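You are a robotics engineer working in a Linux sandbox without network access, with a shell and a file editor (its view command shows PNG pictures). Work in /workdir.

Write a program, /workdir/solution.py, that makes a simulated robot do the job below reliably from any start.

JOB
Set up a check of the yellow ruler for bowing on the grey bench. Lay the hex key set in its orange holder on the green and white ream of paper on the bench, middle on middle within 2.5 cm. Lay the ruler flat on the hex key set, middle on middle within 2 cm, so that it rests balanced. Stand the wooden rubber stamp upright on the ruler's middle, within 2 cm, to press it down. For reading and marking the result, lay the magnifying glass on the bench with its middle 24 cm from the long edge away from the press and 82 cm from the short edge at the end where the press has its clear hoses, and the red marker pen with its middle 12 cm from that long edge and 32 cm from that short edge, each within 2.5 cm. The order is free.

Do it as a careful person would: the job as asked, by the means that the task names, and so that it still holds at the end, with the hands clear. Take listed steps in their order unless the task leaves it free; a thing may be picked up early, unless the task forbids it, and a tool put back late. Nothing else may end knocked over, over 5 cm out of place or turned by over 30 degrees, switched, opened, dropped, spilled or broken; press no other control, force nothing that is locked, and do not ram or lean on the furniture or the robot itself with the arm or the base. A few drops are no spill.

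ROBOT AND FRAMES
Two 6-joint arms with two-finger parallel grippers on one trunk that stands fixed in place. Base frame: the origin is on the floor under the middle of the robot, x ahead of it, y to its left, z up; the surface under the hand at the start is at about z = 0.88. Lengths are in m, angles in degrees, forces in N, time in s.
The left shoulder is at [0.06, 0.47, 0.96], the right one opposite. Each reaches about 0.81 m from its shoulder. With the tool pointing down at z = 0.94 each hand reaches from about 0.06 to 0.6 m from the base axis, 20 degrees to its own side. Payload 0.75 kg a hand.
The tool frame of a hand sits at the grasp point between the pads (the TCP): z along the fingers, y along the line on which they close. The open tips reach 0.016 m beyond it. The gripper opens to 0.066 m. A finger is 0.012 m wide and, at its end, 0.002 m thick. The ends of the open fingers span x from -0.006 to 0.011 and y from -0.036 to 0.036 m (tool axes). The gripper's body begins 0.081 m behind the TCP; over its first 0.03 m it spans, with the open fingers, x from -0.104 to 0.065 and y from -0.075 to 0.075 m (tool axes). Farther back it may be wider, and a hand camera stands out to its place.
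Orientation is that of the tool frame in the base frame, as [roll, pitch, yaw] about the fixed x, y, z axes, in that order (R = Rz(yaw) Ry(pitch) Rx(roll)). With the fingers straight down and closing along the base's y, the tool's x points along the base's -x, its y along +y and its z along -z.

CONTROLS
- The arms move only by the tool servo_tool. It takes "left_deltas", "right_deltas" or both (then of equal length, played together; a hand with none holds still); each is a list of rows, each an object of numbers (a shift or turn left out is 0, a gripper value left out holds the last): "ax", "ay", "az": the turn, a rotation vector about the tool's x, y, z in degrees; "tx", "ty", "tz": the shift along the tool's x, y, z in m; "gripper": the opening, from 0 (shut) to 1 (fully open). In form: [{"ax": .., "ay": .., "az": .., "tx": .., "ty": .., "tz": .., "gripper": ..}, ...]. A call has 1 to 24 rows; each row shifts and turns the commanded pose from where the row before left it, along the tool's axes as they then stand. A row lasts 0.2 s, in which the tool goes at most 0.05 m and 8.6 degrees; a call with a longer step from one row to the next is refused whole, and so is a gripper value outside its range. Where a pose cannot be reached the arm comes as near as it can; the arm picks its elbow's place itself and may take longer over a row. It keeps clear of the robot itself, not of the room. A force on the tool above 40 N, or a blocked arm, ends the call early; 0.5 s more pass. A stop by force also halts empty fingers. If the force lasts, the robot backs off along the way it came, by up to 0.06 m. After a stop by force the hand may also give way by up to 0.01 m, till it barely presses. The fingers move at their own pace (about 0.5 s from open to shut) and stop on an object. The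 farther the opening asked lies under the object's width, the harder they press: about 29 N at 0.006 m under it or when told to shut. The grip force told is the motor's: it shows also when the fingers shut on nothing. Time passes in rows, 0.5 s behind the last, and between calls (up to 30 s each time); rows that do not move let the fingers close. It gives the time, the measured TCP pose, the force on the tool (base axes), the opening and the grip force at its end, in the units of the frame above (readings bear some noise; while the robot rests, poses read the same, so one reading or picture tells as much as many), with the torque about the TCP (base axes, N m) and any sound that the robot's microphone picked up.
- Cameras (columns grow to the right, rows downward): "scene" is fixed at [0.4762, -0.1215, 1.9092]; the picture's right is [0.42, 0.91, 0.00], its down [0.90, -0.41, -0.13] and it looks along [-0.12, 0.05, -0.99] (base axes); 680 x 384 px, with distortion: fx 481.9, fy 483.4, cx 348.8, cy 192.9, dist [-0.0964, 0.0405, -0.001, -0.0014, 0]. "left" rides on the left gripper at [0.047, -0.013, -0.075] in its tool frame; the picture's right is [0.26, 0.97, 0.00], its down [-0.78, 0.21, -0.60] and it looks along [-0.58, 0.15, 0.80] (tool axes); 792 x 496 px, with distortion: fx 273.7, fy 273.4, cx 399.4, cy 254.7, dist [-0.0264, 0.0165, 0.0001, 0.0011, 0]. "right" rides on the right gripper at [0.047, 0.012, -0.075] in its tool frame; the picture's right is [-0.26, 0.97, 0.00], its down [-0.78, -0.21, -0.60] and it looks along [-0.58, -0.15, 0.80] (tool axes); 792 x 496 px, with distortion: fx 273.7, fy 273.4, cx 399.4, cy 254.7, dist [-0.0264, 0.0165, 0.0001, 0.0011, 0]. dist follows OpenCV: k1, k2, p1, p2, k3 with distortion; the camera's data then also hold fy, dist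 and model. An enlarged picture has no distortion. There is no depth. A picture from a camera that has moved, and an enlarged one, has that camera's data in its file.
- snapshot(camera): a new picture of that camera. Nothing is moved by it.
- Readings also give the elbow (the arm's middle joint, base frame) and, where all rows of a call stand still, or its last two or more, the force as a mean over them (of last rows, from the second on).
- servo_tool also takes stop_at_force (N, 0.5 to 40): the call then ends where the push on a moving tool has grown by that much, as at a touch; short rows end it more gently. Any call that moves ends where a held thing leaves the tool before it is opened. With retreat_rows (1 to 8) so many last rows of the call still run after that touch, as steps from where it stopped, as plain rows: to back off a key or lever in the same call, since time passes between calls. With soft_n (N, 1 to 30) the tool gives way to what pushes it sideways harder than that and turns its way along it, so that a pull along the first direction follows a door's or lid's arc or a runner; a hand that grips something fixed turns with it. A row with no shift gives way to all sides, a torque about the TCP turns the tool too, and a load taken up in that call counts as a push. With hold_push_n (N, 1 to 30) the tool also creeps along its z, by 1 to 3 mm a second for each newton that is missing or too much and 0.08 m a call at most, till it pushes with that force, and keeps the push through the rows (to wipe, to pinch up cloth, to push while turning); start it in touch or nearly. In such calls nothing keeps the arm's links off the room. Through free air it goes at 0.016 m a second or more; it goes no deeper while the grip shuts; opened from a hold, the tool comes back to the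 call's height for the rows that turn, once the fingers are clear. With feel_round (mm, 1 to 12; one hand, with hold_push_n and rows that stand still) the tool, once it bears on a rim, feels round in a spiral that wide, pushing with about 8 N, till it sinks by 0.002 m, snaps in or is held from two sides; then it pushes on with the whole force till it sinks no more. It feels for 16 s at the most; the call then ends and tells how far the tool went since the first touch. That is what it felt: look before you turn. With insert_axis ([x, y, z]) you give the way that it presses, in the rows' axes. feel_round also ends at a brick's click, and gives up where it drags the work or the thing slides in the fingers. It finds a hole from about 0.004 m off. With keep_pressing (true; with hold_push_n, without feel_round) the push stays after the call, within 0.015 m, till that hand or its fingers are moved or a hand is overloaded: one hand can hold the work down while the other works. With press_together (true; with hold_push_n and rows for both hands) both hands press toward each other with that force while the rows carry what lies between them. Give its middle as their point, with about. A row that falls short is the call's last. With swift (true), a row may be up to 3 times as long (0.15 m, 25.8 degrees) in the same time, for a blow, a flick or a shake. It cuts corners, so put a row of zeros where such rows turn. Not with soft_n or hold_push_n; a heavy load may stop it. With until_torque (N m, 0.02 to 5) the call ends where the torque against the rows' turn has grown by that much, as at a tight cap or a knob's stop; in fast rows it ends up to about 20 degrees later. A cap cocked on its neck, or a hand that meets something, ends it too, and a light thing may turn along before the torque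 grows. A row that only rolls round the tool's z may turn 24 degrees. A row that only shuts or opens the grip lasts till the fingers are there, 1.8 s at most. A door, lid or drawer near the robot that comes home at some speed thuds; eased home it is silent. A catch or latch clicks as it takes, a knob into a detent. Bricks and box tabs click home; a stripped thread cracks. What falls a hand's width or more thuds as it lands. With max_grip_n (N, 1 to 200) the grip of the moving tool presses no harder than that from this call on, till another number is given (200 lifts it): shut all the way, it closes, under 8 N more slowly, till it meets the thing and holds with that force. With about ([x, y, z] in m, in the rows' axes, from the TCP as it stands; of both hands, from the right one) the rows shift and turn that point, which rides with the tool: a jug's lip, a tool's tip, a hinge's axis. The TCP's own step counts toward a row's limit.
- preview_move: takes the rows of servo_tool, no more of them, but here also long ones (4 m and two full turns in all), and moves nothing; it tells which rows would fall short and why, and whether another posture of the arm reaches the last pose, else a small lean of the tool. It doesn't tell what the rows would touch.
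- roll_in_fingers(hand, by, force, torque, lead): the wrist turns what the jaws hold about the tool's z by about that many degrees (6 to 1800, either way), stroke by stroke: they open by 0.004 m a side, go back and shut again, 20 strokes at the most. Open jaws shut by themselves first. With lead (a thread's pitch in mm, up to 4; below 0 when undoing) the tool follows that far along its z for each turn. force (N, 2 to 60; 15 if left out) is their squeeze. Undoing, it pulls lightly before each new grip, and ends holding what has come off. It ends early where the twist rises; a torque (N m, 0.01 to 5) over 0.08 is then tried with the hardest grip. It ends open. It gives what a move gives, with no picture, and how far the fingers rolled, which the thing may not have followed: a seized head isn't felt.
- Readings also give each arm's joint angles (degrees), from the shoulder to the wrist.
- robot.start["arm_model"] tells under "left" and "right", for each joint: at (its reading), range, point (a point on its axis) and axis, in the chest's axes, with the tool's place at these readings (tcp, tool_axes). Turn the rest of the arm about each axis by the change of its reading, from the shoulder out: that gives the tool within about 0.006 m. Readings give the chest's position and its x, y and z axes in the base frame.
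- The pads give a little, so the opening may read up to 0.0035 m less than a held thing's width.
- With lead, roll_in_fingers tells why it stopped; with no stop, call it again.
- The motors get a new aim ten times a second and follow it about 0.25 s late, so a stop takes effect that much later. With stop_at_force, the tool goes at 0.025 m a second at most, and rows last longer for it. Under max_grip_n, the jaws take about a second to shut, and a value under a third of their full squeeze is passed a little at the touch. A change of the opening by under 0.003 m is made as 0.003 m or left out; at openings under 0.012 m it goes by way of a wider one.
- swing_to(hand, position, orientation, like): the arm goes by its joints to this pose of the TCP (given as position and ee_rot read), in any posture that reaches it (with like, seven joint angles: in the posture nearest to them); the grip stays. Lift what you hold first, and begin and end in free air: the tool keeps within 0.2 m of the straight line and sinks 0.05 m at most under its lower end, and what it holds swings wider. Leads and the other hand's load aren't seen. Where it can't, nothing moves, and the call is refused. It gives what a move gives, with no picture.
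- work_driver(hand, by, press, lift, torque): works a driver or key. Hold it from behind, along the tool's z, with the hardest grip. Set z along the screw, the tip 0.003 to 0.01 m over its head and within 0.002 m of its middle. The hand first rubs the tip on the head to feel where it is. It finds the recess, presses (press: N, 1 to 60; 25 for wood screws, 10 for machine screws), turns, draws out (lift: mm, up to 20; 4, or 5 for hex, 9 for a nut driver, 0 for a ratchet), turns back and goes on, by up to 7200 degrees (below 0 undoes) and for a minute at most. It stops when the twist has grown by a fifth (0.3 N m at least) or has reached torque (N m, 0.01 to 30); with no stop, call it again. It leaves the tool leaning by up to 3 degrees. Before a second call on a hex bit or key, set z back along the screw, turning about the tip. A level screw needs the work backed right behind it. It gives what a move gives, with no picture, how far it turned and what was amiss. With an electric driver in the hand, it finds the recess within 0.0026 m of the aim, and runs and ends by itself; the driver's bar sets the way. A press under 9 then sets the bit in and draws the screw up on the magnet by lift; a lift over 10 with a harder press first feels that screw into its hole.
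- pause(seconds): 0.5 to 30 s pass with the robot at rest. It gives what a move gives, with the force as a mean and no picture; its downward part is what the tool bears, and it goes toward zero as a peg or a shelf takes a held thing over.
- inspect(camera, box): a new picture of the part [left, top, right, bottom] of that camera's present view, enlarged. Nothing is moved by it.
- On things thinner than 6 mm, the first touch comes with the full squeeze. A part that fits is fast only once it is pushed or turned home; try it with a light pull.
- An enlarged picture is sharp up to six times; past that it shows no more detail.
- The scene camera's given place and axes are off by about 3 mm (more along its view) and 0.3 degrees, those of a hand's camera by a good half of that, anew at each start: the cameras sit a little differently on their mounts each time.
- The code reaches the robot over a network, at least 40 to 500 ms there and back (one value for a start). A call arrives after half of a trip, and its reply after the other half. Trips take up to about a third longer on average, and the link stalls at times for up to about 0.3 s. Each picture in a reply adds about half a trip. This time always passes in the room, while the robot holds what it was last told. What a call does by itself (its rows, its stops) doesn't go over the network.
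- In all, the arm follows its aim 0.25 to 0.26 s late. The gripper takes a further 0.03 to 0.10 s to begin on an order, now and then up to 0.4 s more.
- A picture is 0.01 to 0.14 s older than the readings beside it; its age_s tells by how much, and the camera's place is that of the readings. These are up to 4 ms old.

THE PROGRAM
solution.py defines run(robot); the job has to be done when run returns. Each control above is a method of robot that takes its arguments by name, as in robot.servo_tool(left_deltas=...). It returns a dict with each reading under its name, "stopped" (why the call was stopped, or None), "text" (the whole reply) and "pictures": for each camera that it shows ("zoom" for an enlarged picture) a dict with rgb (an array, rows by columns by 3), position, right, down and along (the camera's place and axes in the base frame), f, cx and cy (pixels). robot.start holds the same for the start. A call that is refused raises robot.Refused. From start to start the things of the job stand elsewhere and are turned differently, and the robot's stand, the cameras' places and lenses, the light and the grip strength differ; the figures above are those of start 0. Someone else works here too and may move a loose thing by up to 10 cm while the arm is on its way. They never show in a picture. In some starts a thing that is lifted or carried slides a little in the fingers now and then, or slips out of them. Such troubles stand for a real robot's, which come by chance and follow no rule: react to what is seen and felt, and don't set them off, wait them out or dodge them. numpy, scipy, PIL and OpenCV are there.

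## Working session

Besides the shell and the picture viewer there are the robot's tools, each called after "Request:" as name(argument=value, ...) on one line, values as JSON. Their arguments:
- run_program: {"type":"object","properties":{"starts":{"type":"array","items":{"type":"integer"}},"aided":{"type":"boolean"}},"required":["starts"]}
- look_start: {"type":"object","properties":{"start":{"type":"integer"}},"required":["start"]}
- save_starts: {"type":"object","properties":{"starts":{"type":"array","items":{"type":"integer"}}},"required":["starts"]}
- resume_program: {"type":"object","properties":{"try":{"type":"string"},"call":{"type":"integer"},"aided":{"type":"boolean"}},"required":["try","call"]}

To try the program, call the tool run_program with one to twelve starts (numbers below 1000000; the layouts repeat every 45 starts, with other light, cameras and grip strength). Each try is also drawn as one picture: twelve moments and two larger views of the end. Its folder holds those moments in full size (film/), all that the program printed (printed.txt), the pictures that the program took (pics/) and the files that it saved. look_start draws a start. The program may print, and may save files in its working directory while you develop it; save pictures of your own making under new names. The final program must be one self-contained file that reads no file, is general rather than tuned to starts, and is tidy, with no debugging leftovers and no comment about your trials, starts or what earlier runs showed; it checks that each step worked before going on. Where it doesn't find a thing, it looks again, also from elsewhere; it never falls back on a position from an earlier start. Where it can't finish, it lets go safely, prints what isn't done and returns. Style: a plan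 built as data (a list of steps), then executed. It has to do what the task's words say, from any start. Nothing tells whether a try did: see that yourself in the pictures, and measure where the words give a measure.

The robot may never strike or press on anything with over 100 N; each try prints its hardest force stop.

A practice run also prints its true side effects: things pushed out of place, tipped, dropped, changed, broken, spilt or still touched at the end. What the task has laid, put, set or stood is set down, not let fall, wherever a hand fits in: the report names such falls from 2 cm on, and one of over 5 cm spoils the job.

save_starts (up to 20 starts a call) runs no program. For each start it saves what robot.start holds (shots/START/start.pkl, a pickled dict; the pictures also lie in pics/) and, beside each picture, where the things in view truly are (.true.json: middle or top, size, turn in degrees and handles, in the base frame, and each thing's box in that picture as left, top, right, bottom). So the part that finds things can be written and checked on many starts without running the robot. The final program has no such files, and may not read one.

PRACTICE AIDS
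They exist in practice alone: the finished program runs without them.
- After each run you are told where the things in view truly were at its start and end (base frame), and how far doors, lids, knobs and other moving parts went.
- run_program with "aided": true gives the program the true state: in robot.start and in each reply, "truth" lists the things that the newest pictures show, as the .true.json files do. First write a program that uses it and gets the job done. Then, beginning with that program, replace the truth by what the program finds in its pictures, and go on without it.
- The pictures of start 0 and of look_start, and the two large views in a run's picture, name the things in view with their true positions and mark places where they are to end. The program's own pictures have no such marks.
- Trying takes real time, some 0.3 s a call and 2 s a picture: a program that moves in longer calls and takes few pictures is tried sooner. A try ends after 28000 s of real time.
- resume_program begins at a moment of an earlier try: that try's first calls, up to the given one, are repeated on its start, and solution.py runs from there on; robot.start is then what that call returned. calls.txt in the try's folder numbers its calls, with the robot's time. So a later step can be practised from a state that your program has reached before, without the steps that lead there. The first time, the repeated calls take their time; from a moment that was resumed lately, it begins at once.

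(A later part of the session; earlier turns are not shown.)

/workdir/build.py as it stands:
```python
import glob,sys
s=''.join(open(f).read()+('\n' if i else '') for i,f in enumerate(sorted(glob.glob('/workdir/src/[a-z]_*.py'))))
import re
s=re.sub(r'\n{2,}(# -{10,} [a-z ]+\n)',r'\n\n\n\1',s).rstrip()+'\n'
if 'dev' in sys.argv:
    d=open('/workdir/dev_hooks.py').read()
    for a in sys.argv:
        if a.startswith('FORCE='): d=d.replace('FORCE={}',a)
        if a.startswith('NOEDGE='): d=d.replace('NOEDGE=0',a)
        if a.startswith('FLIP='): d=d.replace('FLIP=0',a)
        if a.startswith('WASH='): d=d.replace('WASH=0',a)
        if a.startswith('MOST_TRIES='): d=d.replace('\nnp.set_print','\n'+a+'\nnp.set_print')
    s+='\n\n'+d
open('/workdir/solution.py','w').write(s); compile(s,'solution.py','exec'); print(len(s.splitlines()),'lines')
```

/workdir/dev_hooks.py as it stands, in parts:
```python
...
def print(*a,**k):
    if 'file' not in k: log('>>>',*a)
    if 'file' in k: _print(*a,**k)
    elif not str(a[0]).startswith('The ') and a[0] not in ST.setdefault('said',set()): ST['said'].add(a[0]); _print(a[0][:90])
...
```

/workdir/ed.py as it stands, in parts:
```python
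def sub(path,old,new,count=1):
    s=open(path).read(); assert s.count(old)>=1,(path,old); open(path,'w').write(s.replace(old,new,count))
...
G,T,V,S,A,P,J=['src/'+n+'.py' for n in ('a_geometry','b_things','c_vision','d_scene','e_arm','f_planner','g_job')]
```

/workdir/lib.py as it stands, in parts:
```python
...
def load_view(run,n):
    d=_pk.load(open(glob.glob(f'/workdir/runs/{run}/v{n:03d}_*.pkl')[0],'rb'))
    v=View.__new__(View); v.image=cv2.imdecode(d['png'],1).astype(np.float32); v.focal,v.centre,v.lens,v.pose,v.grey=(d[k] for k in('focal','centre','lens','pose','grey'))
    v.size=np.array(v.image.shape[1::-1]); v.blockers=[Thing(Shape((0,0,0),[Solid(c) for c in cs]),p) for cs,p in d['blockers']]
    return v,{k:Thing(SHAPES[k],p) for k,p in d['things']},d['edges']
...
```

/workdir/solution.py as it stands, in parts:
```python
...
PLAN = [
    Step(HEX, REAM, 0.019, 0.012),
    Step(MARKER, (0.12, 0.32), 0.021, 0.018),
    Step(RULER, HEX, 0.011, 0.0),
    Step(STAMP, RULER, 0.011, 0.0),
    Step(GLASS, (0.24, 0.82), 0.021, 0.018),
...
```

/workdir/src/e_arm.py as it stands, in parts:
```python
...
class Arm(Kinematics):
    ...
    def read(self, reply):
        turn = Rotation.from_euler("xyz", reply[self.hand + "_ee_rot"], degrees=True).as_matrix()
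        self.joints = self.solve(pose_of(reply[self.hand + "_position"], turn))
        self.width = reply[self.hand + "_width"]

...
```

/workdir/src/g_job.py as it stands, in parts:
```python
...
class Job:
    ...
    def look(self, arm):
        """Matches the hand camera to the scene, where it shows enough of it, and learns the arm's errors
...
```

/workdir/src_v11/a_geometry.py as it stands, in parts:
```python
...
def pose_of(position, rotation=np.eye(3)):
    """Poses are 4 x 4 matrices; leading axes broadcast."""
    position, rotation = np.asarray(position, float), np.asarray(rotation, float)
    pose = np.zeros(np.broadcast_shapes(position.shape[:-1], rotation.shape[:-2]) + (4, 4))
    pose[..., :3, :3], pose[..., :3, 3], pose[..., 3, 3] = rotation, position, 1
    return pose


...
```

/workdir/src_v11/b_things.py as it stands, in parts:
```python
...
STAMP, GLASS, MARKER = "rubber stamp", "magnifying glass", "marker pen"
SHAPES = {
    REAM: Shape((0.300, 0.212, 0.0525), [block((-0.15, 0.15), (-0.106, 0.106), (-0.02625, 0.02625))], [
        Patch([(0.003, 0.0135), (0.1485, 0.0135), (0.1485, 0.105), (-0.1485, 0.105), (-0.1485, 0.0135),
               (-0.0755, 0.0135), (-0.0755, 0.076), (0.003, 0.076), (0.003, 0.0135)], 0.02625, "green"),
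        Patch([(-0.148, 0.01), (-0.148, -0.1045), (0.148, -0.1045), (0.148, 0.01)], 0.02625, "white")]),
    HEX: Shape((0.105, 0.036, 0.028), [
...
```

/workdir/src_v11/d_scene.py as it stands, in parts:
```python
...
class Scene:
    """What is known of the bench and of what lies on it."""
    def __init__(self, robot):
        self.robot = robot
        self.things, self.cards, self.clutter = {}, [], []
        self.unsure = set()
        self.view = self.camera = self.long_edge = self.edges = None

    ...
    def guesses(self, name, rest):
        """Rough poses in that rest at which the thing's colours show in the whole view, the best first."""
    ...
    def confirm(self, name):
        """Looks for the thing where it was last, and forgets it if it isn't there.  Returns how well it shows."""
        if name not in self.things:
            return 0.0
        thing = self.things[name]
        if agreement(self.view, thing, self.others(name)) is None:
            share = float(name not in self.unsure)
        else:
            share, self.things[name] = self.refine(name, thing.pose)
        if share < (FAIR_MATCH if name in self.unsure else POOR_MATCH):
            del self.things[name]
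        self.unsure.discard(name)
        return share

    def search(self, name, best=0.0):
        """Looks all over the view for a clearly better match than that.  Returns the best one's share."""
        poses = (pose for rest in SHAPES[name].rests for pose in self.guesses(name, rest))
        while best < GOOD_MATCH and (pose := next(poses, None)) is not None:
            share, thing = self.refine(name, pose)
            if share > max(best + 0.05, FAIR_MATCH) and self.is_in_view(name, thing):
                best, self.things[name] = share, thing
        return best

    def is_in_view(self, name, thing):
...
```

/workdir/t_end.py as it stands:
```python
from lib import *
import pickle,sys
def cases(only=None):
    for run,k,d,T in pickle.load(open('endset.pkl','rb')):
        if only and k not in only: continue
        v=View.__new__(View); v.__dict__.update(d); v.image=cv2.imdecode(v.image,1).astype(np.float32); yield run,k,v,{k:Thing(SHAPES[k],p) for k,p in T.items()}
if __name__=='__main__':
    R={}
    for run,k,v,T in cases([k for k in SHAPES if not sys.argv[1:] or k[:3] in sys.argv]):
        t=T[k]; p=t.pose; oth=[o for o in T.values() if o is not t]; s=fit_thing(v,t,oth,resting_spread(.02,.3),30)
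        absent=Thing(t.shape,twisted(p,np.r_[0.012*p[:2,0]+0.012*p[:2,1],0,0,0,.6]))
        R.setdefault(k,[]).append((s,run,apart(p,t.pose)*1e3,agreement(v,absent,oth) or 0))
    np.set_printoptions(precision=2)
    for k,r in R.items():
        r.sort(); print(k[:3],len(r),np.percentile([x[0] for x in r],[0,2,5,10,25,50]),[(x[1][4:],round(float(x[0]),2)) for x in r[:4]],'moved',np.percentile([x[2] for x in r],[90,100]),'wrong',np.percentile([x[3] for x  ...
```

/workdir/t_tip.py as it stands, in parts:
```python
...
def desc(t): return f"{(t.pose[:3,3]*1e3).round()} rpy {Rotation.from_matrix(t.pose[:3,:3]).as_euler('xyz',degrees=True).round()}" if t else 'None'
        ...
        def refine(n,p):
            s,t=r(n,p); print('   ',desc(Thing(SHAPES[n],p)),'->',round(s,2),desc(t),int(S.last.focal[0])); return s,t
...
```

```bash
cd /workdir && cat > /tmp/e3.py <<'E'
exec(open('ed.py').read())
sub(S,'''        self.unsure = set()
''','''        self.unsure, self.lost_at = set(), {}
''')
sub(S,'''            del self.things[name]
        self.unsure.discard(name)
        return share

''','''            del self.things[name]
            self.lost_at[name] = thing.pose
        self.unsure.discard(name)
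        return share

    def candidates(self, name):
        """Poses worth a closer look.  A hand camera begins with the place where the thing was lost from sight."""
        if self.camera != "scene" and name in self.lost_at:
            yield self.lost_at[name]
        for rest in SHAPES[name].rests:
            yield from self.guesses(name, rest)

''')
sub(S,'''        poses = (pose for rest in SHAPES[name].rests for pose in self.guesses(name, rest))
''','''        poses = self.candidates(name)
''')
E
python3 /tmp/e3.py; cat > /tmp/t4.py <<'E'
import sys; sys.path.insert(0,'/workdir')
from lib import *
from t_tip import desc
import pickle
b=pickle.load(open('runs/052_start338/b077.pkl','rb'))
for n in (76,78):
    S=Scene(None); v,T,S.edges=load_view('052_start338',n); S.things={k:t for k,t in T.items() if k!=STAMP}; S.view,S.camera=v,'left'
    S.lost_at[STAMP]=b['things'][STAMP]; print('search',S.search(STAMP),desc(S.things.get(STAMP)))
    for p in ((.1,.6,.919),(.5,-.8,.919),(.0,.3,1.0)):
        S.things.pop(STAMP,0); print(S.refine(STAMP,pose_of(p)))
E
python3 /tmp/t4.py; sed -n 30,60p t_scene.py; timeout 500 python3 t_scene.py shots | cut -c1-170 | tail -36; sed -n 1,30p src/a_geometry.py
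```

```text
search 0.9999999999999999 [ 615.  175. 1002.] rpy [ 0.  0. 98.]
(0.0, None)
(0.0, None)
(0.0, None)
search 1.0 [ 614.  174. 1002.] rpy [ 0.  0. 97.]
(0.0, None)
(0.0, None)
(0.0, None)
        bias=S.things[REAM].pose[:2,3]-T[REAM].pose[:2,3]
        o=f"{s:2d} bias{(bias*1e3).round()} goals"+''.join(str(((S.bench_place(a,c)-bias-(b[0]-.35+a,b[1]+.8-c))*1e3).round()) for a,c in ((.24,.82),(.12,.32)))
        for n in SHAPES:
            if n not in S.things: o+=f' {n[:3]}:MISSING'; continue
            e=twist_between(T[n].pose,S.things[n].pose)
            o+=f" {n[:3]}:{(e[0]-bias[0])*1e3:.0f},{(e[1]-bias[1])*1e3:.0f},{wrapped(e[5],np.pi)/DEG:.0f}"+('Z!' if abs(e[2])>.001 else '')
        import re
        if len(sys.argv)>2 or 'MISS' in o or any(abs(int(v))>6 for v in re.findall(r'-?\d+',o.split('goals')[1])): print(o,F.n,len(S.cards),len(S.clutter),round(time.time()-t0,1))
        if len(ims)<4: S.view.blockers=S.clutter; ims.append(draw(S.view,list(S.things.values())+S.cards))
    mont(ims,'pics/a.png',2)
14 bias[-1. -0.] goals[ 3. -0.][-0.  0.] rea:0,0,0 hex:-1,-2,-0 rul:0,-1,0 rub:1,2,1 mag:179,-122,-83 mar:-2,-2,-0 10 8 3 5.8
16 bias[0. 3.] goals[-0.  1.][0. 1.] rea:0,0,-0 hex:-2,2,-0 rul:-0,1,-0 rub:-1,1,-0 mag:MISSING mar:-0,1,-0 9 3 3 5.8
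17 bias[-2. -5.] goals[-2.  0.][-2.  1.] rea:0,0,-0 hex:-1,-1,-1 rul:-1,-1,-0 rub:1,-8,40Z! mag:1,-0,-0 mar:1,-0,-0 11 7 5 6.4
18 bias[-6. -4.] goals[ 1. -4.][-0. -4.] rea:0,0,-0 hex:-2,-1,-1 rul:0,-0,0 rub:-1,8,8 mag:3,0,-0 mar:-0,-3,0 16 7 5 8.7
22 bias[-1.  4.] goals[ 2. -0.][-1. -1.] rea:0,0,-0 hex:-0,1,-0 rul:-0,-1,0 rub:1,-1,-0 mag:162,47,-88 mar:-1,-0,0 9 7 4 5.7
27 bias[-5. -0.] goals[7. 0.][11. -1.] rea:0,0,-0 hex:-3,0,-0 rul:-1,-2,0 rub:1,-3,3 mag:3,-3,-0 mar:-4,-1,0 10 7 4 5.5
"""Sets up a check of the ruler for bowing: hex key set on the ream, ruler on the hex key set,
stamp on the ruler, and the magnifying glass and the marker at their places on the bench.

The scene camera finds the things and the bench's edges.  Each hand camera is then matched to
that scene, which tells how far the arm truly is from its readings.  All places are in the base
frame as the scene camera sees it; lengths are in metres, angles in radians.
"""
from collections import namedtuple

import cv2
import numpy as np
from scipy.spatial import ConvexHull, QhullError
from scipy.spatial.transform import Rotation

# ------------------------------------------------------------------------------------ geometry

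DEG = np.pi / 180
UP = np.array([0.0, 0.0, 1.0])
BENCH_Z = 0.88


class Trouble(Exception):
    """A step did not work out."""


def turn_about(axis, angle):
    """Rotation matrices about the x (0), y (1) or z (2) axis, for one angle or many."""
    angle = np.asarray(angle, float)
    i, j = (axis + 1) % 3, (axis + 2) % 3
    matrix = np.zeros(angle.shape + (3, 3))
```

```bash
cd /workdir && SRC=src_v11 timeout 500 python3 t_scene.py shots | cut -c1-170 | tail -36; python3 build.py dev
```

```text
14 bias[-1. -0.] goals[ 3. -0.][-0.  0.] rea:0,0,0 hex:-1,-2,-0 rul:0,-1,0 rub:1,2,1 mag:179,-122,-83 mar:-2,-2,-0 10 8 3 5.4
16 bias[0. 3.] goals[-0.  1.][0. 1.] rea:0,0,-0 hex:-2,2,-0 rul:-0,1,-0 rub:-1,1,-0 mag:MISSING mar:-0,1,-0 9 3 3 5.1
17 bias[-2. -5.] goals[-2.  0.][-2.  1.] rea:0,0,-0 hex:-1,-1,-1 rul:-1,-1,-0 rub:1,-8,40Z! mag:1,-0,-0 mar:1,-0,-0 11 7 5 5.9
18 bias[-6. -4.] goals[ 1. -4.][-0. -4.] rea:0,0,-0 hex:-2,-1,-1 rul:0,-0,0 rub:-1,8,8 mag:3,0,-0 mar:-0,-3,0 16 7 5 7.5
22 bias[-1.  4.] goals[ 2. -0.][-1. -1.] rea:0,0,-0 hex:-0,1,-0 rul:-0,-1,0 rub:1,-1,-0 mag:162,47,-88 mar:-1,-0,0 9 7 4 4.9
27 bias[-5. -0.] goals[7. 0.][11. -1.] rea:0,0,-0 hex:-3,0,-0 rul:-1,-2,0 rub:1,-3,3 mag:3,-3,-0 mar:-4,-1,0 10 7 4 4.9
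2116 lines
```

Request:
run_program(starts=[338,345,346,347,348,349,360,361,362,363,364,365])

```text
start 338: the program ran to its end; ended at 473 s after 402 calls; force stops 0; side effects: none; picture: runs/053_start338/film.png
truly, at the start (base frame, m): hex key set middle [0.516, 0.359, 0.894], turned -180.0 degrees; ream of paper middle [0.583, 0.191, 0.906], turned 176.0 degrees; ruler middle [0.535, -0.007, 0.881], turned -180.0 degrees; rubber stamp middle [0.635, -0.133, 0.919], turned -180.0 degrees; magnifying glass middle [0.41, -0.424, 0.889], turned -180.0 degrees; layout bench top [0.67, -0.23, 0.88], turned -180.0 degrees; marker pen middle [0.422, 0.472, 0.889], turned -180.0 degrees
truly, at the end (base frame, m): hex key set middle [0.608, 0.19, 0.946], turned 167.0 degrees; ream of paper middle [0.61, 0.19, 0.906], turned 177.0 degrees; ruler middle [0.609, 0.188, 0.962], turned 107.0 degrees; rubber stamp middle [0.611, 0.187, 1.002], turned -82.0 degrees; magnifying glass middle [0.557, -0.249, 0.889], turned -132.0 degrees; layout bench top [0.67, -0.23, 0.88], turned -180.0 degrees; marker pen middle [0.442, 0.246, 0.889], turned 87.0 degrees
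truly, parts that move: air blast knob turns from -120 (shut) to 120 (open) degrees: 0 at the start, 0 to 0 on the way, 0 at the end
All is done.

start 345: the program ran to its end; ended at 357 s after 320 calls; force stops 0; side effects: none; picture: runs/053_start345/film.png
truly, at the start (base frame, m): hex key set middle [0.503, 0.217, 0.894], turned 180.0 degrees; ream of paper middle [0.52, -0.01, 0.906], turned 180.0 degrees; ruler middle [0.367, -0.174, 0.881], turned 180.0 degrees; rubber stamp middle [0.6, -0.27, 0.919], turned 180.0 degrees; magnifying glass middle [0.42, -0.444, 0.889], turned 180.0 degrees; layout bench top [0.62, -0.33, 0.88], turned 180.0 degrees; marker pen middle [0.391, 0.369, 0.889], turned 180.0 degrees; blank blue card middle [0.67, 0.195, 0.88], its own corners [[0.57, 0.347, 0.88], [0.56, 0.05, 0.88], [0.77, 0.043, 0.88], [0.78, 0.339, 0.88]], 100% lying open
truly, at the end (base frame, m): hex key set middle [0.52, -0.011, 0.946], turned 130.0 degrees; ream of paper middle [0.52, -0.01, 0.906], turned 180.0 degrees; ruler middle [0.52, -0.011, 0.962], turned -131.0 degrees; rubber stamp middle [0.52, -0.009, 1.002], turned -130.0 degrees; magnifying glass middle [0.508, -0.35, 0.889], turned -110.0 degrees; layout bench top [0.62, -0.33, 0.88], turned 180.0 degrees; marker pen middle [0.391, 0.15, 0.889], turned 170.0 degrees
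truly, parts that move: spray bottle trigger turns from 0 (shut) to 20 (open) degrees: -0 at the start, -0 to -0 on the way, -0 at the end; air blast knob turns from -120 (shut) to 120 (open) degrees: 0 at the start, 0 to 0 on the way, 0 at the end; head stop knob turns from 0 (shut) to 270 (open) degrees: 0 at the start, 0 to 0 on the way, 0 at the end
All is done.

start 346: the program ran to its end; ended at 478 s after 362 calls; force stops 0; side effects: none; picture: runs/053_start346/film.png
truly, at the start (base frame, m): hex key set middle [0.46, 0.195, 0.894], turned -180.0 degrees; ream of paper middle [0.443, 0.023, 0.906], turned -167.0 degrees; ruler middle [0.409, -0.198, 0.881], turned -180.0 degrees; rubber stamp middle [0.364, -0.272, 0.919], turned -180.0 degrees; magnifying glass middle [0.343, -0.548, 0.889], turned 180.0 degrees; layout bench top [0.62, -0.33, 0.88], turned -180.0 degrees; marker pen middle [0.444, 0.33, 0.889], turned -180.0 degrees
truly, at the end (base frame, m): hex key set middle [0.444, 0.021, 0.946], turned -47.0 degrees; ream of paper middle [0.443, 0.023, 0.906], turned -167.0 degrees; ruler middle [0.444, 0.018, 0.962], turned -128.0 degrees; rubber stamp middle [0.445, 0.019, 1.002], turned -137.0 degrees; magnifying glass middle [0.506, -0.352, 0.889], turned -138.0 degrees; layout bench top [0.62, -0.33, 0.88], turned -180.0 degrees; marker pen middle [0.391, 0.153, 0.889], turned -167.0 degrees
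Trouble: the left arm stopped in row 8 (left hand): the held thing left the tool; the comm
Trouble: the left arm stopped in row 13 (left hand): the held thing left the tool; the com
All is done.

start 347: the program ran to its end; ended at 422 s after 326 calls; force stops 0; side effects: none; picture: runs/053_start347/film.png
truly, at the start (base frame, m): hex key set middle [0.398, 0.178, 0.894], turned 180.0 degrees; ream of paper middle [0.454, -0.037, 0.906], turned -3.0 degrees; ruler middle [0.314, -0.186, 0.881], turned 180.0 degrees; rubber stamp middle [0.455, -0.294, 0.919], turned 180.0 degrees; magnifying glass middle [0.379, -0.467, 0.889], turned 180.0 degrees; layout bench top [0.57, -0.33, 0.88], turned 180.0 degrees; marker pen middle [0.334, 0.27, 0.889], turned 180.0 degrees; finished work tray middle [0.615, -0.495, 0.895], turned -90.0 degrees; gold flower proof card middle [0.615, -0.495, 0.884], its own corners [[0.51, -0.347, 0.884], [0.51, -0.644, 0.884], [0.72, -0.644, 0.884], [0.72, -0.347, 0.884]], 100% lying open; blank blue card middle [0.62, 0.195, 0.88], its own corners [[0.52, 0.347, 0.88], [0.51, 0.05, 0.88], [0.72, 0.043, 0.88], [0.73, 0.339, 0.88]], 100% lying open; red foil roll middle [0.81, -0.33, 0.942], turned -80.0 degrees
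truly, at the end (base frame, m): hex key set middle [0.455, -0.038, 0.946], turned 127.0 degrees; ream of paper middle [0.454, -0.037, 0.906], turned -3.0 degrees; ruler middle [0.455, -0.035, 0.962], turned -134.0 degrees; rubber stamp middle [0.454, -0.036, 1.002], turned -143.0 degrees; magnifying glass middle [0.454, -0.351, 0.889], turned 87.0 degrees; layout bench top [0.57, -0.33, 0.88], turned 180.0 degrees; marker pen middle [0.336, 0.148, 0.889], turned 137.0 degrees
truly, parts that move: air blast knob turns from -120 (shut) to 120 (open) degrees: 0 at the start, 0 to 0 on the way, 0 at the end
All is done.

start 348: the program ran to its end; ended at 443 s after 378 calls; force stops 0; side effects: none; picture: runs/053_start348/film.png
truly, at the start (base frame, m): hex key set middle [0.436, 0.251, 0.894], turned 180.0 degrees; ream of paper middle [0.52, 0.04, 0.906], turned 180.0 degrees; ruler middle [0.475, -0.101, 0.881], turned 180.0 degrees; rubber stamp middle [0.619, -0.251, 0.919], turned 180.0 degrees; magnifying glass middle [0.428, -0.455, 0.889], turned 180.0 degrees; layout bench top [0.62, -0.28, 0.88], turned 180.0 degrees; marker pen middle [0.483, 0.454, 0.889], turned 180.0 degrees
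truly, at the end (base frame, m): hex key set middle [0.519, 0.04, 0.946], turned 140.0 degrees; ream of paper middle [0.52, 0.04, 0.906], turned 180.0 degrees; ruler middle [0.517, 0.041, 0.962], turned -130.0 degrees; rubber stamp middle [0.52, 0.043, 1.002], turned -110.0 degrees; magnifying glass middle [0.505, -0.293, 0.889], turned -109.0 degrees; layout bench top [0.62, -0.28, 0.88], turned 180.0 degrees; marker pen middle [0.391, 0.199, 0.889], turned 170.0 degrees
truly, parts that move: air blast knob turns from -120 (shut) to 120 (open) degrees: 0 at the start, 0 to 0 on the way, 0 at the end; head stop knob turns from 0 (shut) to 270 (open) degrees: 0 at the start, 0 to 0 on the way, 0 at the end; start button slides from 0 (shut) to 4 (open) mm: -0 at the start, -0 to -0 on the way, -0 at the end; main switch turns from 0 (shut) to 90 (open) degrees: 90 at the start, 90 to 90 on the way, 90 at the end; temperature dial turns from -120 (shut) to 120 (open) degrees: 0 at the start, 0 to 0 on the way, 0 at the end
Trouble: the magnifying glass is not where it was.
All is done.

start 349: the program ran to its end; ended at 380 s after 351 calls; force stops 0; side effects: none; picture: runs/053_start349/film.png
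truly, at the start (base frame, m): hex key set middle [0.433, 0.143, 0.894], turned -180.0 degrees; ream of paper middle [0.467, -0.106, 0.906], turned -4.0 degrees; ruler middle [0.371, -0.284, 0.881], turned -180.0 degrees; rubber stamp middle [0.394, -0.401, 0.919], turned -180.0 degrees; magnifying glass middle [0.346, -0.54, 0.889], turned -180.0 degrees; layout bench top [0.57, -0.38, 0.88], turned -180.0 degrees; marker pen middle [0.393, 0.28, 0.889], turned -180.0 degrees; finished work tray middle [0.615, -0.545, 0.895], turned -90.0 degrees; gold flower proof card middle [0.615, -0.545, 0.884], its own corners [[0.51, -0.397, 0.884], [0.51, -0.694, 0.884], [0.72, -0.694, 0.884], [0.72, -0.397, 0.884]], 100% lying open; blank blue card middle [0.62, 0.145, 0.88], its own corners [[0.52, 0.297, 0.88], [0.51, 0.0, 0.88], [0.72, -0.007, 0.88], [0.73, 0.29, 0.88]], 100% lying open; red foil roll middle [0.81, -0.38, 0.942], turned -80.0 degrees
truly, at the end (base frame, m): hex key set middle [0.466, -0.104, 0.946], turned 126.0 degrees; ream of paper middle [0.467, -0.106, 0.906], turned -4.0 degrees; ruler middle [0.466, -0.103, 0.961], turned -136.0 degrees; rubber stamp middle [0.466, -0.104, 1.002], turned -145.0 degrees; magnifying glass middle [0.459, -0.401, 0.889], turned 86.0 degrees; layout bench top [0.57, -0.38, 0.88], turned -180.0 degrees; marker pen middle [0.343, 0.101, 0.889], turned 126.0 degrees
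truly, parts that move: air blast knob turns from -120 (shut) to 120 (open) degrees: 0 at the start, 0 to 0 on the way, 0 at the end
Trouble: the left arm stopped in row 7 (left hand): the held thing left the tool; the comm
All is done.

start 360: the program ran to its end; ended at 438 s after 311 calls; force stops 0; side effects: none; picture: runs/053_start360/film.png
truly, at the start (base frame, m): hex key set middle [0.459, 0.183, 0.894], turned -180.0 degrees; ream of paper middle [0.52, 0.04, 0.906], turned 180.0 degrees; ruler middle [0.381, -0.101, 0.881], turned -180.0 degrees; rubber stamp middle [0.512, -0.202, 0.919], turned -180.0 degrees; magnifying glass middle [0.383, -0.42, 0.889], turned -180.0 degrees; layout bench top [0.62, -0.28, 0.88], turned -180.0 degrees; marker pen middle [0.46, 0.276, 0.889], turned -180.0 degrees
truly, at the end (base frame, m): hex key set middle [0.521, 0.038, 0.946], turned 160.0 degrees; ream of paper middle [0.52, 0.04, 0.906], turned 180.0 degrees; ruler middle [0.521, 0.038, 0.962], turned -131.0 degrees; rubber stamp middle [0.522, 0.039, 1.002], turned -120.0 degrees; magnifying glass middle [0.505, -0.302, 0.889], turned -140.0 degrees; layout bench top [0.62, -0.28, 0.88], turned -180.0 degrees; marker pen middle [0.389, 0.192, 0.889], turned 60.0 degrees
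truly, parts that move: air blast knob turns from -120 (shut) to 120 (open) degrees: 0 at the start, 0 to 0 on the way, 0 at the end
All is done.

start 361: the program ran to its end; ended at 421 s after 292 calls; force stops 0; side effects: none; picture: runs/053_start361/film.png
truly, at the start (base frame, m): hex key set middle [0.353, 0.247, 0.894], turned -180.0 degrees; ream of paper middle [0.52, 0.04, 0.906], turned 180.0 degrees; ruler middle [0.373, -0.159, 0.881], turned -180.0 degrees; rubber stamp middle [0.44, -0.241, 0.919], turned -180.0 degrees; magnifying glass middle [0.375, -0.386, 0.889], turned -180.0 degrees; layout bench top [0.62, -0.28, 0.88], turned -180.0 degrees; marker pen middle [0.465, 0.388, 0.889], turned -180.0 degrees; blank blue card middle [0.67, 0.245, 0.88], its own corners [[0.57, 0.397, 0.88], [0.56, 0.1, 0.88], [0.77, 0.093, 0.88], [0.78, 0.39, 0.88]], 100% lying open
truly, at the end (base frame, m): hex key set middle [0.519, 0.041, 0.946], turned 140.0 degrees; ream of paper middle [0.52, 0.04, 0.906], turned 180.0 degrees; ruler middle [0.52, 0.045, 0.962], turned -129.0 degrees; rubber stamp middle [0.523, 0.048, 1.002], turned 80.0 degrees; magnifying glass middle [0.505, -0.301, 0.889], turned -140.0 degrees; layout bench top [0.62, -0.28, 0.88], turned -180.0 degrees; marker pen middle [0.393, 0.199, 0.889], turned 160.0 degrees
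truly, parts that move: air blast knob turns from -120 (shut) to 120 (open) degrees: 0 at the start, 0 to 0 on the way, 0 at the end; spray bottle trigger turns from 0 (shut) to 20 (open) degrees: -0 at the start, -0 to -0 on the way, -0 at the end
All is done.

start 362: the program ran to its end; ended at 371 s after 277 calls; force stops 0; side effects: none; picture: runs/053_start362/film.png
truly, at the start (base frame, m): hex key set middle [0.441, 0.22, 0.894], turned 180.0 degrees; ream of paper middle [0.505, -0.04, 0.906], turned 171.0 degrees; ruler middle [0.366, -0.258, 0.881], turned 180.0 degrees; rubber stamp middle [0.532, -0.205, 0.919], turned 180.0 degrees; magnifying glass middle [0.367, -0.45, 0.889], turned 180.0 degrees; layout bench top [0.62, -0.33, 0.88], turned 180.0 degrees; marker pen middle [0.447, 0.316, 0.889], turned 180.0 degrees
truly, at the end (base frame, m): hex key set middle [0.506, -0.039, 0.946], turned 131.0 degrees; ream of paper middle [0.505, -0.04, 0.906], turned 171.0 degrees; ruler middle [0.506, -0.04, 0.962], turned -139.0 degrees; rubber stamp middle [0.506, -0.039, 1.002], turned -160.0 degrees; magnifying glass middle [0.508, -0.348, 0.889], turned -109.0 degrees; layout bench top [0.62, -0.33, 0.88], turned 180.0 degrees; marker pen middle [0.393, 0.152, 0.889], turned 142.0 degrees
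truly, parts that move: air blast knob turns from -120 (shut) to 120 (open) degrees: 0 at the start, 0 to 0 on the way, 0 at the end
All is done.

start 363: the program ran to its end; ended at 350 s after 295 calls; force stops 0; side effects: none; picture: runs/053_start363/film.png
truly, at the start (base frame, m): hex key set middle [0.492, 0.14, 0.894], turned 180.0 degrees; ream of paper middle [0.52, -0.06, 0.906], turned 180.0 degrees; ruler middle [0.39, -0.206, 0.881], turned 180.0 degrees; rubber stamp middle [0.381, -0.28, 0.919], turned 180.0 degrees; magnifying glass middle [0.436, -0.487, 0.889], turned 180.0 degrees; layout bench top [0.62, -0.38, 0.88], turned 180.0 degrees; marker pen middle [0.391, 0.341, 0.889], turned 180.0 degrees
truly, at the end (base frame, m): hex key set middle [0.52, -0.06, 0.946], turned 130.0 degrees; ream of paper middle [0.52, -0.06, 0.906], turned 180.0 degrees; ruler middle [0.52, -0.062, 0.962], turned -102.0 degrees; rubber stamp middle [0.522, -0.059, 1.002], turned -131.0 degrees; magnifying glass middle [0.508, -0.401, 0.889], turned -110.0 degrees; layout bench top [0.62, -0.38, 0.88], turned 180.0 degrees; marker pen middle [0.392, 0.099, 0.889], turned 171.0 degrees
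truly, parts that move: air blast knob turns from -120 (shut) to 120 (open) degrees: 0 at the start, 0 to 0 on the way, 0 at the end
All is done.

start 364: the program ran to its end; ended at 477 s after 360 calls; force stops 0; side effects: none; picture: runs/053_start364/film.png
truly, at the start (base frame, m): hex key set middle [0.311, 0.083, 0.894], turned 180.0 degrees; ream of paper middle [0.47, -0.06, 0.906], turned 180.0 degrees; ruler middle [0.328, -0.204, 0.881], turned 180.0 degrees; rubber stamp middle [0.394, -0.253, 0.919], turned 180.0 degrees; magnifying glass middle [0.32, -0.472, 0.889], turned 180.0 degrees; layout bench top [0.57, -0.38, 0.88], turned 180.0 degrees; marker pen middle [0.397, 0.269, 0.889], turned 180.0 degrees; blank blue card middle [0.62, 0.145, 0.88], its own corners [[0.52, 0.297, 0.88], [0.51, 0.0, 0.88], [0.72, -0.007, 0.88], [0.73, 0.289, 0.88]], 100% lying open
truly, at the end (base frame, m): hex key set middle [0.471, -0.063, 0.946], turned 130.0 degrees; ream of paper middle [0.47, -0.06, 0.906], turned 180.0 degrees; ruler middle [0.47, -0.064, 0.962], turned -131.0 degrees; rubber stamp middle [0.47, -0.065, 1.002], turned -150.0 degrees; magnifying glass middle [0.456, -0.396, 0.889], turned -110.0 degrees; layout bench top [0.57, -0.38, 0.88], turned 180.0 degrees; marker pen middle [0.338, 0.1, 0.889], turned 170.0 degrees
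truly, parts that move: air blast knob turns from -120 (shut) to 120 (open) degrees: 0 at the start, 0 to 0 on the way, 0 at the end
All is done.

start 365: the program ran to its end; ended at 382 s after 297 calls; force stops 0; side effects: none; picture: runs/053_start365/film.png
truly, at the start (base frame, m): hex key set middle [0.303, 0.177, 0.894], turned 180.0 degrees; ream of paper middle [0.505, -0.049, 0.906], turned -180.0 degrees; ruler middle [0.318, -0.2, 0.881], turned 180.0 degrees; rubber stamp middle [0.478, -0.246, 0.919], turned 180.0 degrees; magnifying glass middle [0.377, -0.42, 0.889], turned 180.0 degrees; layout bench top [0.57, -0.38, 0.88], turned 180.0 degrees; marker pen middle [0.34, 0.323, 0.889], turned 180.0 degrees; blank blue card middle [0.62, 0.145, 0.88], its own corners [[0.52, 0.297, 0.88], [0.51, 0.0, 0.88], [0.72, -0.007, 0.88], [0.73, 0.289, 0.88]], 100% lying open
truly, at the end (base frame, m): hex key set middle [0.503, -0.051, 0.946], turned -49.0 degrees; ream of paper middle [0.505, -0.049, 0.906], turned -180.0 degrees; ruler middle [0.504, -0.051, 0.962], turned -138.0 degrees; rubber stamp middle [0.504, -0.051, 1.002], turned -149.0 degrees; magnifying glass middle [0.454, -0.405, 0.889], turned 90.0 degrees; layout bench top [0.57, -0.38, 0.88], turned 180.0 degrees; marker pen middle [0.343, 0.096, 0.889], turned 70.0 degrees
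truly, parts that move: air blast knob turns from -120 (shut) to 120 (open) degrees: 0 at the start, 0 to 0 on the way, 0 at the end
All is done.
```

```bash
cd /workdir && cat > /tmp/e4.py <<'E'
exec(open('ed.py').read())
sub(G,'''The scene camera finds the things and the bench's edges.  Each hand camera is then matched to
that scene, which tells how far the arm truly is from its readings.  All places are in the base
frame as the scene camera sees it; lengths are in metres, angles in radians.
''','''The scene camera finds the things and the bench's edges.  Each hand camera is then matched to
that scene, which tells how far the arm truly is from its readings.  The steps are listed in PLAN.
The bench is looked over before every move, so that a step counts only once it is seen to be done,
and what has slipped or has been moved is taken up where it now lies.  All places are in the base
frame as the scene camera sees it; lengths are in metres, angles in radians.
''')
E
python3 /tmp/e4.py; python3 build.py; rm -rf src_v12; cp -r src src_v12; cat > t_tidy.py <<'E'
import ast,re,collections
s=open('solution.py').read(); t=ast.parse(s)
print('lines',s.count('\n'),'long',[i+1 for i,l in enumerate(s.split('\n')) if len(l)>120],'trailing',[i+1 for i,l in enumerate(s.split('\n')) if l!=l.rstrip()])
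words=collections.Counter(re.findall(r'[A-Za-z_]\w*',s))
defs={n.name for n in ast.walk(t) if isinstance(n,(ast.FunctionDef,ast.ClassDef))}|{n.id for n in ast.walk(t) if isinstance(n,ast.Name) and isinstance(n.ctx,ast.Store)}|{n.attr for n in ast.walk(t) if isinstance(n,ast.Attribute) and isinstance(n.ctx,ast.Store)}
print('once',[d for d in defs if words[d]<2])
for f in ast.walk(t):
    if isinstance(f,ast.FunctionDef):
        st={n.id for n in ast.walk(f) if isinstance(n,ast.Name) and isinstance(n.ctx,ast.Store)}|{a.arg for a in f.args.args}; ld={n.id for n in ast.walk(f) if isinstance(n,ast.Name) and isinstance(n.ctx,ast.Load)}
        if st-ld-{'_','self'}: print('unused in',f.name,st-ld-{'_','self'})
print([l.strip() for l in s.split('\n') if re.search(r'open\(|pickle|truth|imwrite|\bDEV\b|trial|earlier run|start \d|TODO|import ',l)])
print([l.strip() for l in s.split('\n') if 'print(' in l])
E
python3 t_tidy.py; cat src/a_geometry.py | sed -n 28,95p; sed -n 1,210p src/b_things.py
```

```text
1974 lines
lines 1974 long [] trailing []
once []
['from collections import namedtuple', 'import cv2', 'import numpy as np', 'from scipy.spatial import ConvexHull, QhullError', 'from scipy.spatial.transform import Rotation']
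['print("Not to be seen: " + ", ".join(self.in_doubt()) + ".")', 'print(f"The {move.arm.hand} hand {\'slides\' if move.slides else \'carries\'} the {move.name}.")', 'print(f"Trouble: {trouble}.")', 'print("All is done.")', 'print("Not done: " + (", ".join(step.name for step in PLAN if not self.is_done(step)) or "nothing") + ".")']
def turn_about(axis, angle):
    """Rotation matrices about the x (0), y (1) or z (2) axis, for one angle or many."""
    angle = np.asarray(angle, float)
    i, j = (axis + 1) % 3, (axis + 2) % 3
    matrix = np.zeros(angle.shape + (3, 3))
    matrix[..., axis, axis] = 1
    matrix[..., i, i] = matrix[..., j, j] = np.cos(angle)
    matrix[..., j, i] = np.sin(angle)
    matrix[..., i, j] = -np.sin(angle)
    return matrix


def pose_of(position, rotation=np.eye(3)):
    """Poses are 4 x 4 matrices; leading axes broadcast."""
    position, rotation = np.asarray(position, float), np.asarray(rotation, float)
    pose = np.zeros(np.broadcast_shapes(position.shape[:-1], rotation.shape[:-2]) + (4, 4))
    pose[..., :3, :3], pose[..., :3, 3], pose[..., 3, 3] = rotation, position, 1
    return pose


def inverse(pose):
    back = np.swapaxes(pose[..., :3, :3], -1, -2)
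    return pose_of(-(back @ pose[..., :3, 3:])[..., 0], back)


def apply(pose, points):
    return points @ np.swapaxes(pose[..., :3, :3], -1, -2) + pose[..., None, :3, 3]


def shifted(pose, shift):
    return pose_of(pose[..., :3, 3] + shift, pose[..., :3, :3])


def twisted(pose, twist):
    """The pose shifted by twist[:3] and turned about its own origin by twist[3:], in base axes."""
    turn = Rotation.from_rotvec(twist[..., 3:].reshape(-1, 3)).as_matrix().reshape(twist.shape[:-1] + (3, 3))
    return pose_of(pose[..., :3, 3] + twist[..., :3], turn @ pose[..., :3, :3])


def twist_between(start, end):
    return np.r_[end[:3, 3] - start[:3, 3], Rotation.from_matrix(end[:3, :3] @ start[:3, :3].T).as_rotvec()]


def heading(pose):
    return np.arctan2(pose[..., 1, 0], pose[..., 0, 0])


def wrapped(angle, period=2 * np.pi):
    return (angle + period / 2) % period - period / 2


def apart(a, b):
    """Horizontal distance between two poses."""
    return np.linalg.norm(a[..., :2, 3] - b[..., :2, 3], axis=-1)


def cross_matrix(v):
    return np.cross(np.eye(3), v)


def grid(*axes):
    return np.stack(np.meshgrid(*axes, indexing="ij"), -1).reshape(-1, len(axes))


# -------------------------------------------------------------------------------------- things

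class Solid:
    """A convex part: its faces for distances and hiding, its edges for outlines."""

    def __init__(self, corners, tint=None):
        hull = ConvexHull(corners)
        self.tint, self.corners = tint, corners[hull.vertices]
        self.faces = np.unique(hull.equations.round(6), axis=0)
        edges = []
        for face, neighbours in enumerate(hull.neighbors):
            for k, other in enumerate(neighbours):
                normals = hull.equations[[face, other], :3]
                if other > face and normals[0] @ normals[1] < 0.9999:
                    edges.append([*corners[np.delete(hull.simplices[face], k)], *normals])
        self.edges = np.array(edges)

    def distance(self, points):
        return (points @ self.faces[:, :3].T + self.faces[:, 3]).max(-1)

    def entry(self, eye, points):
        """Where the rays from the eye (0) through the points (1) enter the part; infinite if they miss it."""
        start = self.faces[:, :3] @ eye + self.faces[:, 3]
        slope = (points - eye) @ self.faces[:, :3].T
        slope[np.abs(slope) < 1e-12] = 1e-12
        at = -start / slope
        enter = np.where(slope < 0, at, 0).max(1)
        leave = np.where(slope >= 0, at, np.inf).min(1)
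        return np.where((enter < leave) & (leave > 0), enter, np.inf)

    def outline(self, eye):
        """Start, end and outward direction of the edges that bound the part as seen from the eye."""
        facing = np.einsum("ijk,ik->ij", self.edges[:, 2:], eye - self.edges[:, 0]) > 0
        edges = self.edges[facing[:, 0] != facing[:, 1]]
        return edges[:, 0], edges[:, 1], edges[:, 2] + edges[:, 3]


class Patch:
    """A level patch of colour, given by its border, anticlockwise from above."""

    def __init__(self, border, height, tint):
        self.tint, self.corners = tint, np.c_[border, np.full(len(border), height)]

    def outline(self, eye):
        count = len(self.corners) - 1 if eye[2] > self.corners[0, 2] else 0
        start, end = self.corners[:count], self.corners[1:count + 1]
        return start, end, np.cross(end - start, UP)


def block(x, y, z, tint=None):
    return Solid(grid(x, y, z), tint)


def turned(axis, profile, tint, centre=(0, 0, 0), sides=16, squash=1.0):
    """A body of revolution about the x or z axis, from (place along the axis, radius) pairs."""
    angle = np.arange(sides) * 2 * np.pi / sides
    rings = [np.c_[np.full(sides, at), radius * np.cos(angle), squash * radius * np.sin(angle)]
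             for at, radius in profile]
    return Solid(np.roll(np.vstack(rings), axis, 1) + centre, tint)


class Shape:
    """A kind of thing, with its long side along x and its middle at the origin.  Its rests are the ways
    it can lie on a level surface: as it should, or toppled."""

    def __init__(self, size, solids, patches=(), toppled=()):
        self.size, self.solids, self.rests = np.array(size), solids, [np.eye(3), *toppled]
        self.seen = [part for part in (*solids, *patches) if part.tint]
        self.corners = np.vstack([part.corners for part in (*solids, *patches)])
        self.bounds = self.corners.min(0), self.corners.max(0)
        points = np.vstack([self.corners] + [
            np.linspace(start, end, int(np.linalg.norm(end - start) / 0.008) + 2)
            for solid in solids for start, end in solid.edges[:, :2]])
        points = points[np.argsort(-np.linalg.norm(points / (np.ptp(points, axis=0) + 1e-6), axis=1))]
        self.skin = points[np.unique(points // 0.012, axis=0, return_index=True)[1]]

    def lying_at(self, x, y, yaw, support=BENCH_Z, rest=np.eye(3)):
        height = support - (self.corners @ rest[2]).min()
        return pose_of(np.stack(np.broadcast_arrays(x, y, height), -1), turn_about(2, yaw) @ rest)

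    def rest_near(self, pose):
        return max(self.rests, key=lambda rest: rest[2] @ pose[2, :3])

    def levelled(self, pose, support):
        rest = self.rest_near(pose)
        return self.lying_at(*pose[:2, 3], heading(pose[:3, :3] @ rest.T), support, rest)


REAM, HEX, RULER = "ream of paper", "hex key set", "ruler"
STAMP, GLASS, MARKER = "rubber stamp", "magnifying glass", "marker pen"
SHAPES = {
    REAM: Shape((0.300, 0.212, 0.0525), [block((-0.15, 0.15), (-0.106, 0.106), (-0.02625, 0.02625))], [
        Patch([(0.003, 0.0135), (0.1485, 0.0135), (0.1485, 0.105), (-0.1485, 0.105), (-0.1485, 0.0135),
               (-0.0755, 0.0135), (-0.0755, 0.076), (0.003, 0.076), (0.003, 0.0135)], 0.02625, "green"),
        Patch([(-0.148, 0.01), (-0.148, -0.1045), (0.148, -0.1045), (0.148, 0.01)], 0.02625, "white")]),
    HEX: Shape((0.105, 0.036, 0.028), [
        block((-0.052, 0.052), (0.0125, 0.018), (-0.014, 0.014), "orange"),
        block((-0.052, 0.052), (-0.018, -0.0125), (-0.014, 0.014), "orange"),
        block((-0.051, 0.051), (-0.0165, 0.0165), (-0.0135, 0.0135))], toppled=[turn_about(0, 90 * DEG)]),
    RULER: Shape((0.312, 0.034, 0.003), [block((-0.156, 0.156), (-0.017, 0.017), (-0.0015, 0.0015), "yellow")]),
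    STAMP: Shape((0.062, 0.032, 0.078), [
        Solid(np.vstack([grid((-0.0305, 0.0305), (-0.0128, 0.0128), (-0.036, -0.0235)),
                         grid((-0.0285, 0.0285), (-0.0148, 0.0148), (-0.036, -0.0235)),
                         grid((-0.0285, 0.0285), (-0.0128, 0.0128), [-0.0215])]), "wood"),
        block((-0.027, 0.027), (-0.0152, 0.0152), (-0.039, -0.03)),
        turned(2, [(-0.0215, 0.008), (-0.003, 0.007)], "wood"),
        turned(2, [(-0.003, 0.007), (0.0125, 0.0132), (0.0195, 0.0154), (0.0255, 0.0157), (0.0313, 0.0135),
                   (0.0356, 0.0088), (0.039, 0.002)], "wood")],
        toppled=[turn_about(0, 90 * DEG), turn_about(1, 107 * DEG)]),
    GLASS: Shape((0.190, 0.083, 0.018), [
        turned(2, [(-0.005, 0.0415), (0.005, 0.0415)], "dark", (-0.0535, 0, 0), 24),
        turned(0, [(-0.013, 0.0085), (0.015, 0.0085)], "dark", squash=0.72),
        turned(0, [(0.015, 0.0085), (0.06, 0.0125), (0.084, 0.012), (0.092, 0.008), (0.095, 0.002)], "dark",
               squash=0.72)]),
    MARKER: Shape((0.135, 0.020, 0.018), [
        turned(0, [(-0.0675, 0.007), (-0.063, 0.0092), (-0.021, 0.0092)], "red"),
        turned(0, [(-0.018, 0.009), (0.0595, 0.009)], "white"),
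        turned(0, [(0.0595, 0.0087), (0.0675, 0.0087)], "red")]),
}


# Set down like this, on an edge of its back, the key holder drops flat.
HOLDER_ON_EDGE = turn_about(0, 35 * DEG)


class Thing:
    def __init__(self, shape, pose):
        self.shape, self.pose = shape, pose

    def distance(self, points):
        """How far the points lie outside it; only roughly where that is far."""
        local = (points - self.pose[:3, 3]) @ self.pose[:3, :3]
        distance = np.maximum(self.shape.bounds[0] - local, local - self.shape.bounds[1]).max(-1)
        near = distance < 0.04
        distance[near] = np.maximum(distance[near], np.min([solid.distance(local[near])
                                                            for solid in self.shape.solids], 0))
        return distance

    def entry(self, eye, points, but=None):
        back = inverse(self.pose)
        eye, points = apply(back, eye[None])[0], apply(back, points)
        return np.min([np.full(len(points), np.inf)]
                      + [solid.entry(eye, points) for solid in self.shape.solids if solid is not but], 0)

    def surface(self, places, side=1):
        """Height of its top (side 1) or its underside (side -1) at those places; infinitely far where it isn't."""
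        far = self.pose[:3, 3] + 100 * side * UP
        return far[2] - 100 * side * self.entry(far, np.c_[places[:, :2], np.full(len(places), self.pose[2, 3])])

    def underside(self):
        corners = apply(self.pose, self.shape.corners)
        places = grid(*(np.arange(corners[:, k].min(), corners[:, k].max(), 0.003) for k in (0, 1)))
        heights = self.surface(places, -1)
        return np.vstack([np.c_[places, heights][np.isfinite(heights)], corners[corners[:, 2].argmin()]])

    def lies_on(self, other):
        """Whether it lies on the other, or closely over it, by more than a few millimetres."""
        underside = self.underside()
        tops = np.array([other.surface(underside + shift) for shift in grid((-0.003, 0.003), (-0.003, 0.003), [0])])
        return (np.abs(underside[:, 2] - tops - 0.012) < 0.018).all(0).sum() > 3

    def is_level(self):
        return self.shape.rest_near(self.pose)[2] @ self.pose[2, :3] > np.cos(1.5 * DEG)

    def is_holder_on_its_side(self):
        return self.shape is SHAPES[HEX] and abs(self.pose[2, 1]) > 0.7

    def top(self):
        return apply(self.pose, self.shape.corners)[:, 2].max()

    def bottom(self):
        return apply(self.pose, self.shape.corners)[:, 2].min()


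def ground(places, things):
    """Height of the highest surface at those places."""
    return np.max([np.full(len(places), BENCH_Z)] + [thing.surface(places) for thing in things], 0)


def settled(shape, pose, supports):
    """The pose in which the thing comes to rest on the supports, with its middle staying over its place.
    If it is about to tip lengthwise, it does."""
    for _ in range(5):
        underside = Thing(shape, pose).underside()
        lifts = np.c_[underside[:, :2] - pose[:2, 3], ground(underside, supports) - underside[:, 2]]
        planes = ConvexHull(np.vstack([lifts, grid((-1, 1), (-1, 1), [-10])])).equations
        planes = planes[planes[:, 2] > 0.01]
        planes /= -planes[:, 2:3]
        slopes = planes[:, :2] @ pose[:2, 0] + pose[2, 0]
        rise_x, rise_y, _, lift = planes[(planes[:, 3] - 0.006 * np.abs(slopes)).argmin()]
        pose = twisted(pose, np.r_[0, 0, lift, np.clip(np.arctan((rise_y, -rise_x)), -0.5, 0.5), 0])
    return pose


FULL_OPENING = 0.066
TIP = 0.016
# Sections of a finger: how far behind the tip, inner face, outer face, least x, greatest x.
FINGER_BULK = [(0.000, 0.000, 0.002, -0.004, 0.008), (0.055, 0.006, 0.025, -0.020, 0.026),
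               (0.070, 0.008, 0.028, -0.024, 0.032), (0.097, 0.008, 0.028, -0.020, 0.022)]
FINGER_AS_SEEN = [(0.000, -0.0004, 0.0022, -0.001, 0.0086), (0.025, 0.0022, 0.0136, -0.0101, 0.0134),
                  (0.070, 0.0068, 0.0342, -0.0266, 0.0221)]


def fingers(sections, opening, margin=0.0, tint=None):
    """That part of both fingers in the tool frame, grown by the margin."""
    corners = np.vstack([
        grid((low - margin, high + margin), (inner - margin, outer + margin), [TIP - back + margin * (back == 0)])
        for back, inner, outer, low, high in sections]) + (0, opening / 2, 0)
    return [Solid(corners, tint), Solid(corners * (1, -1, 1), tint)]
```

```bash
cd /workdir; md5sum solution.py; grep -c "DEV\|pickle" solution.py
```

```text
02b1586e2e8f6039a1734ef3ee62ca66  solution.py
0
```

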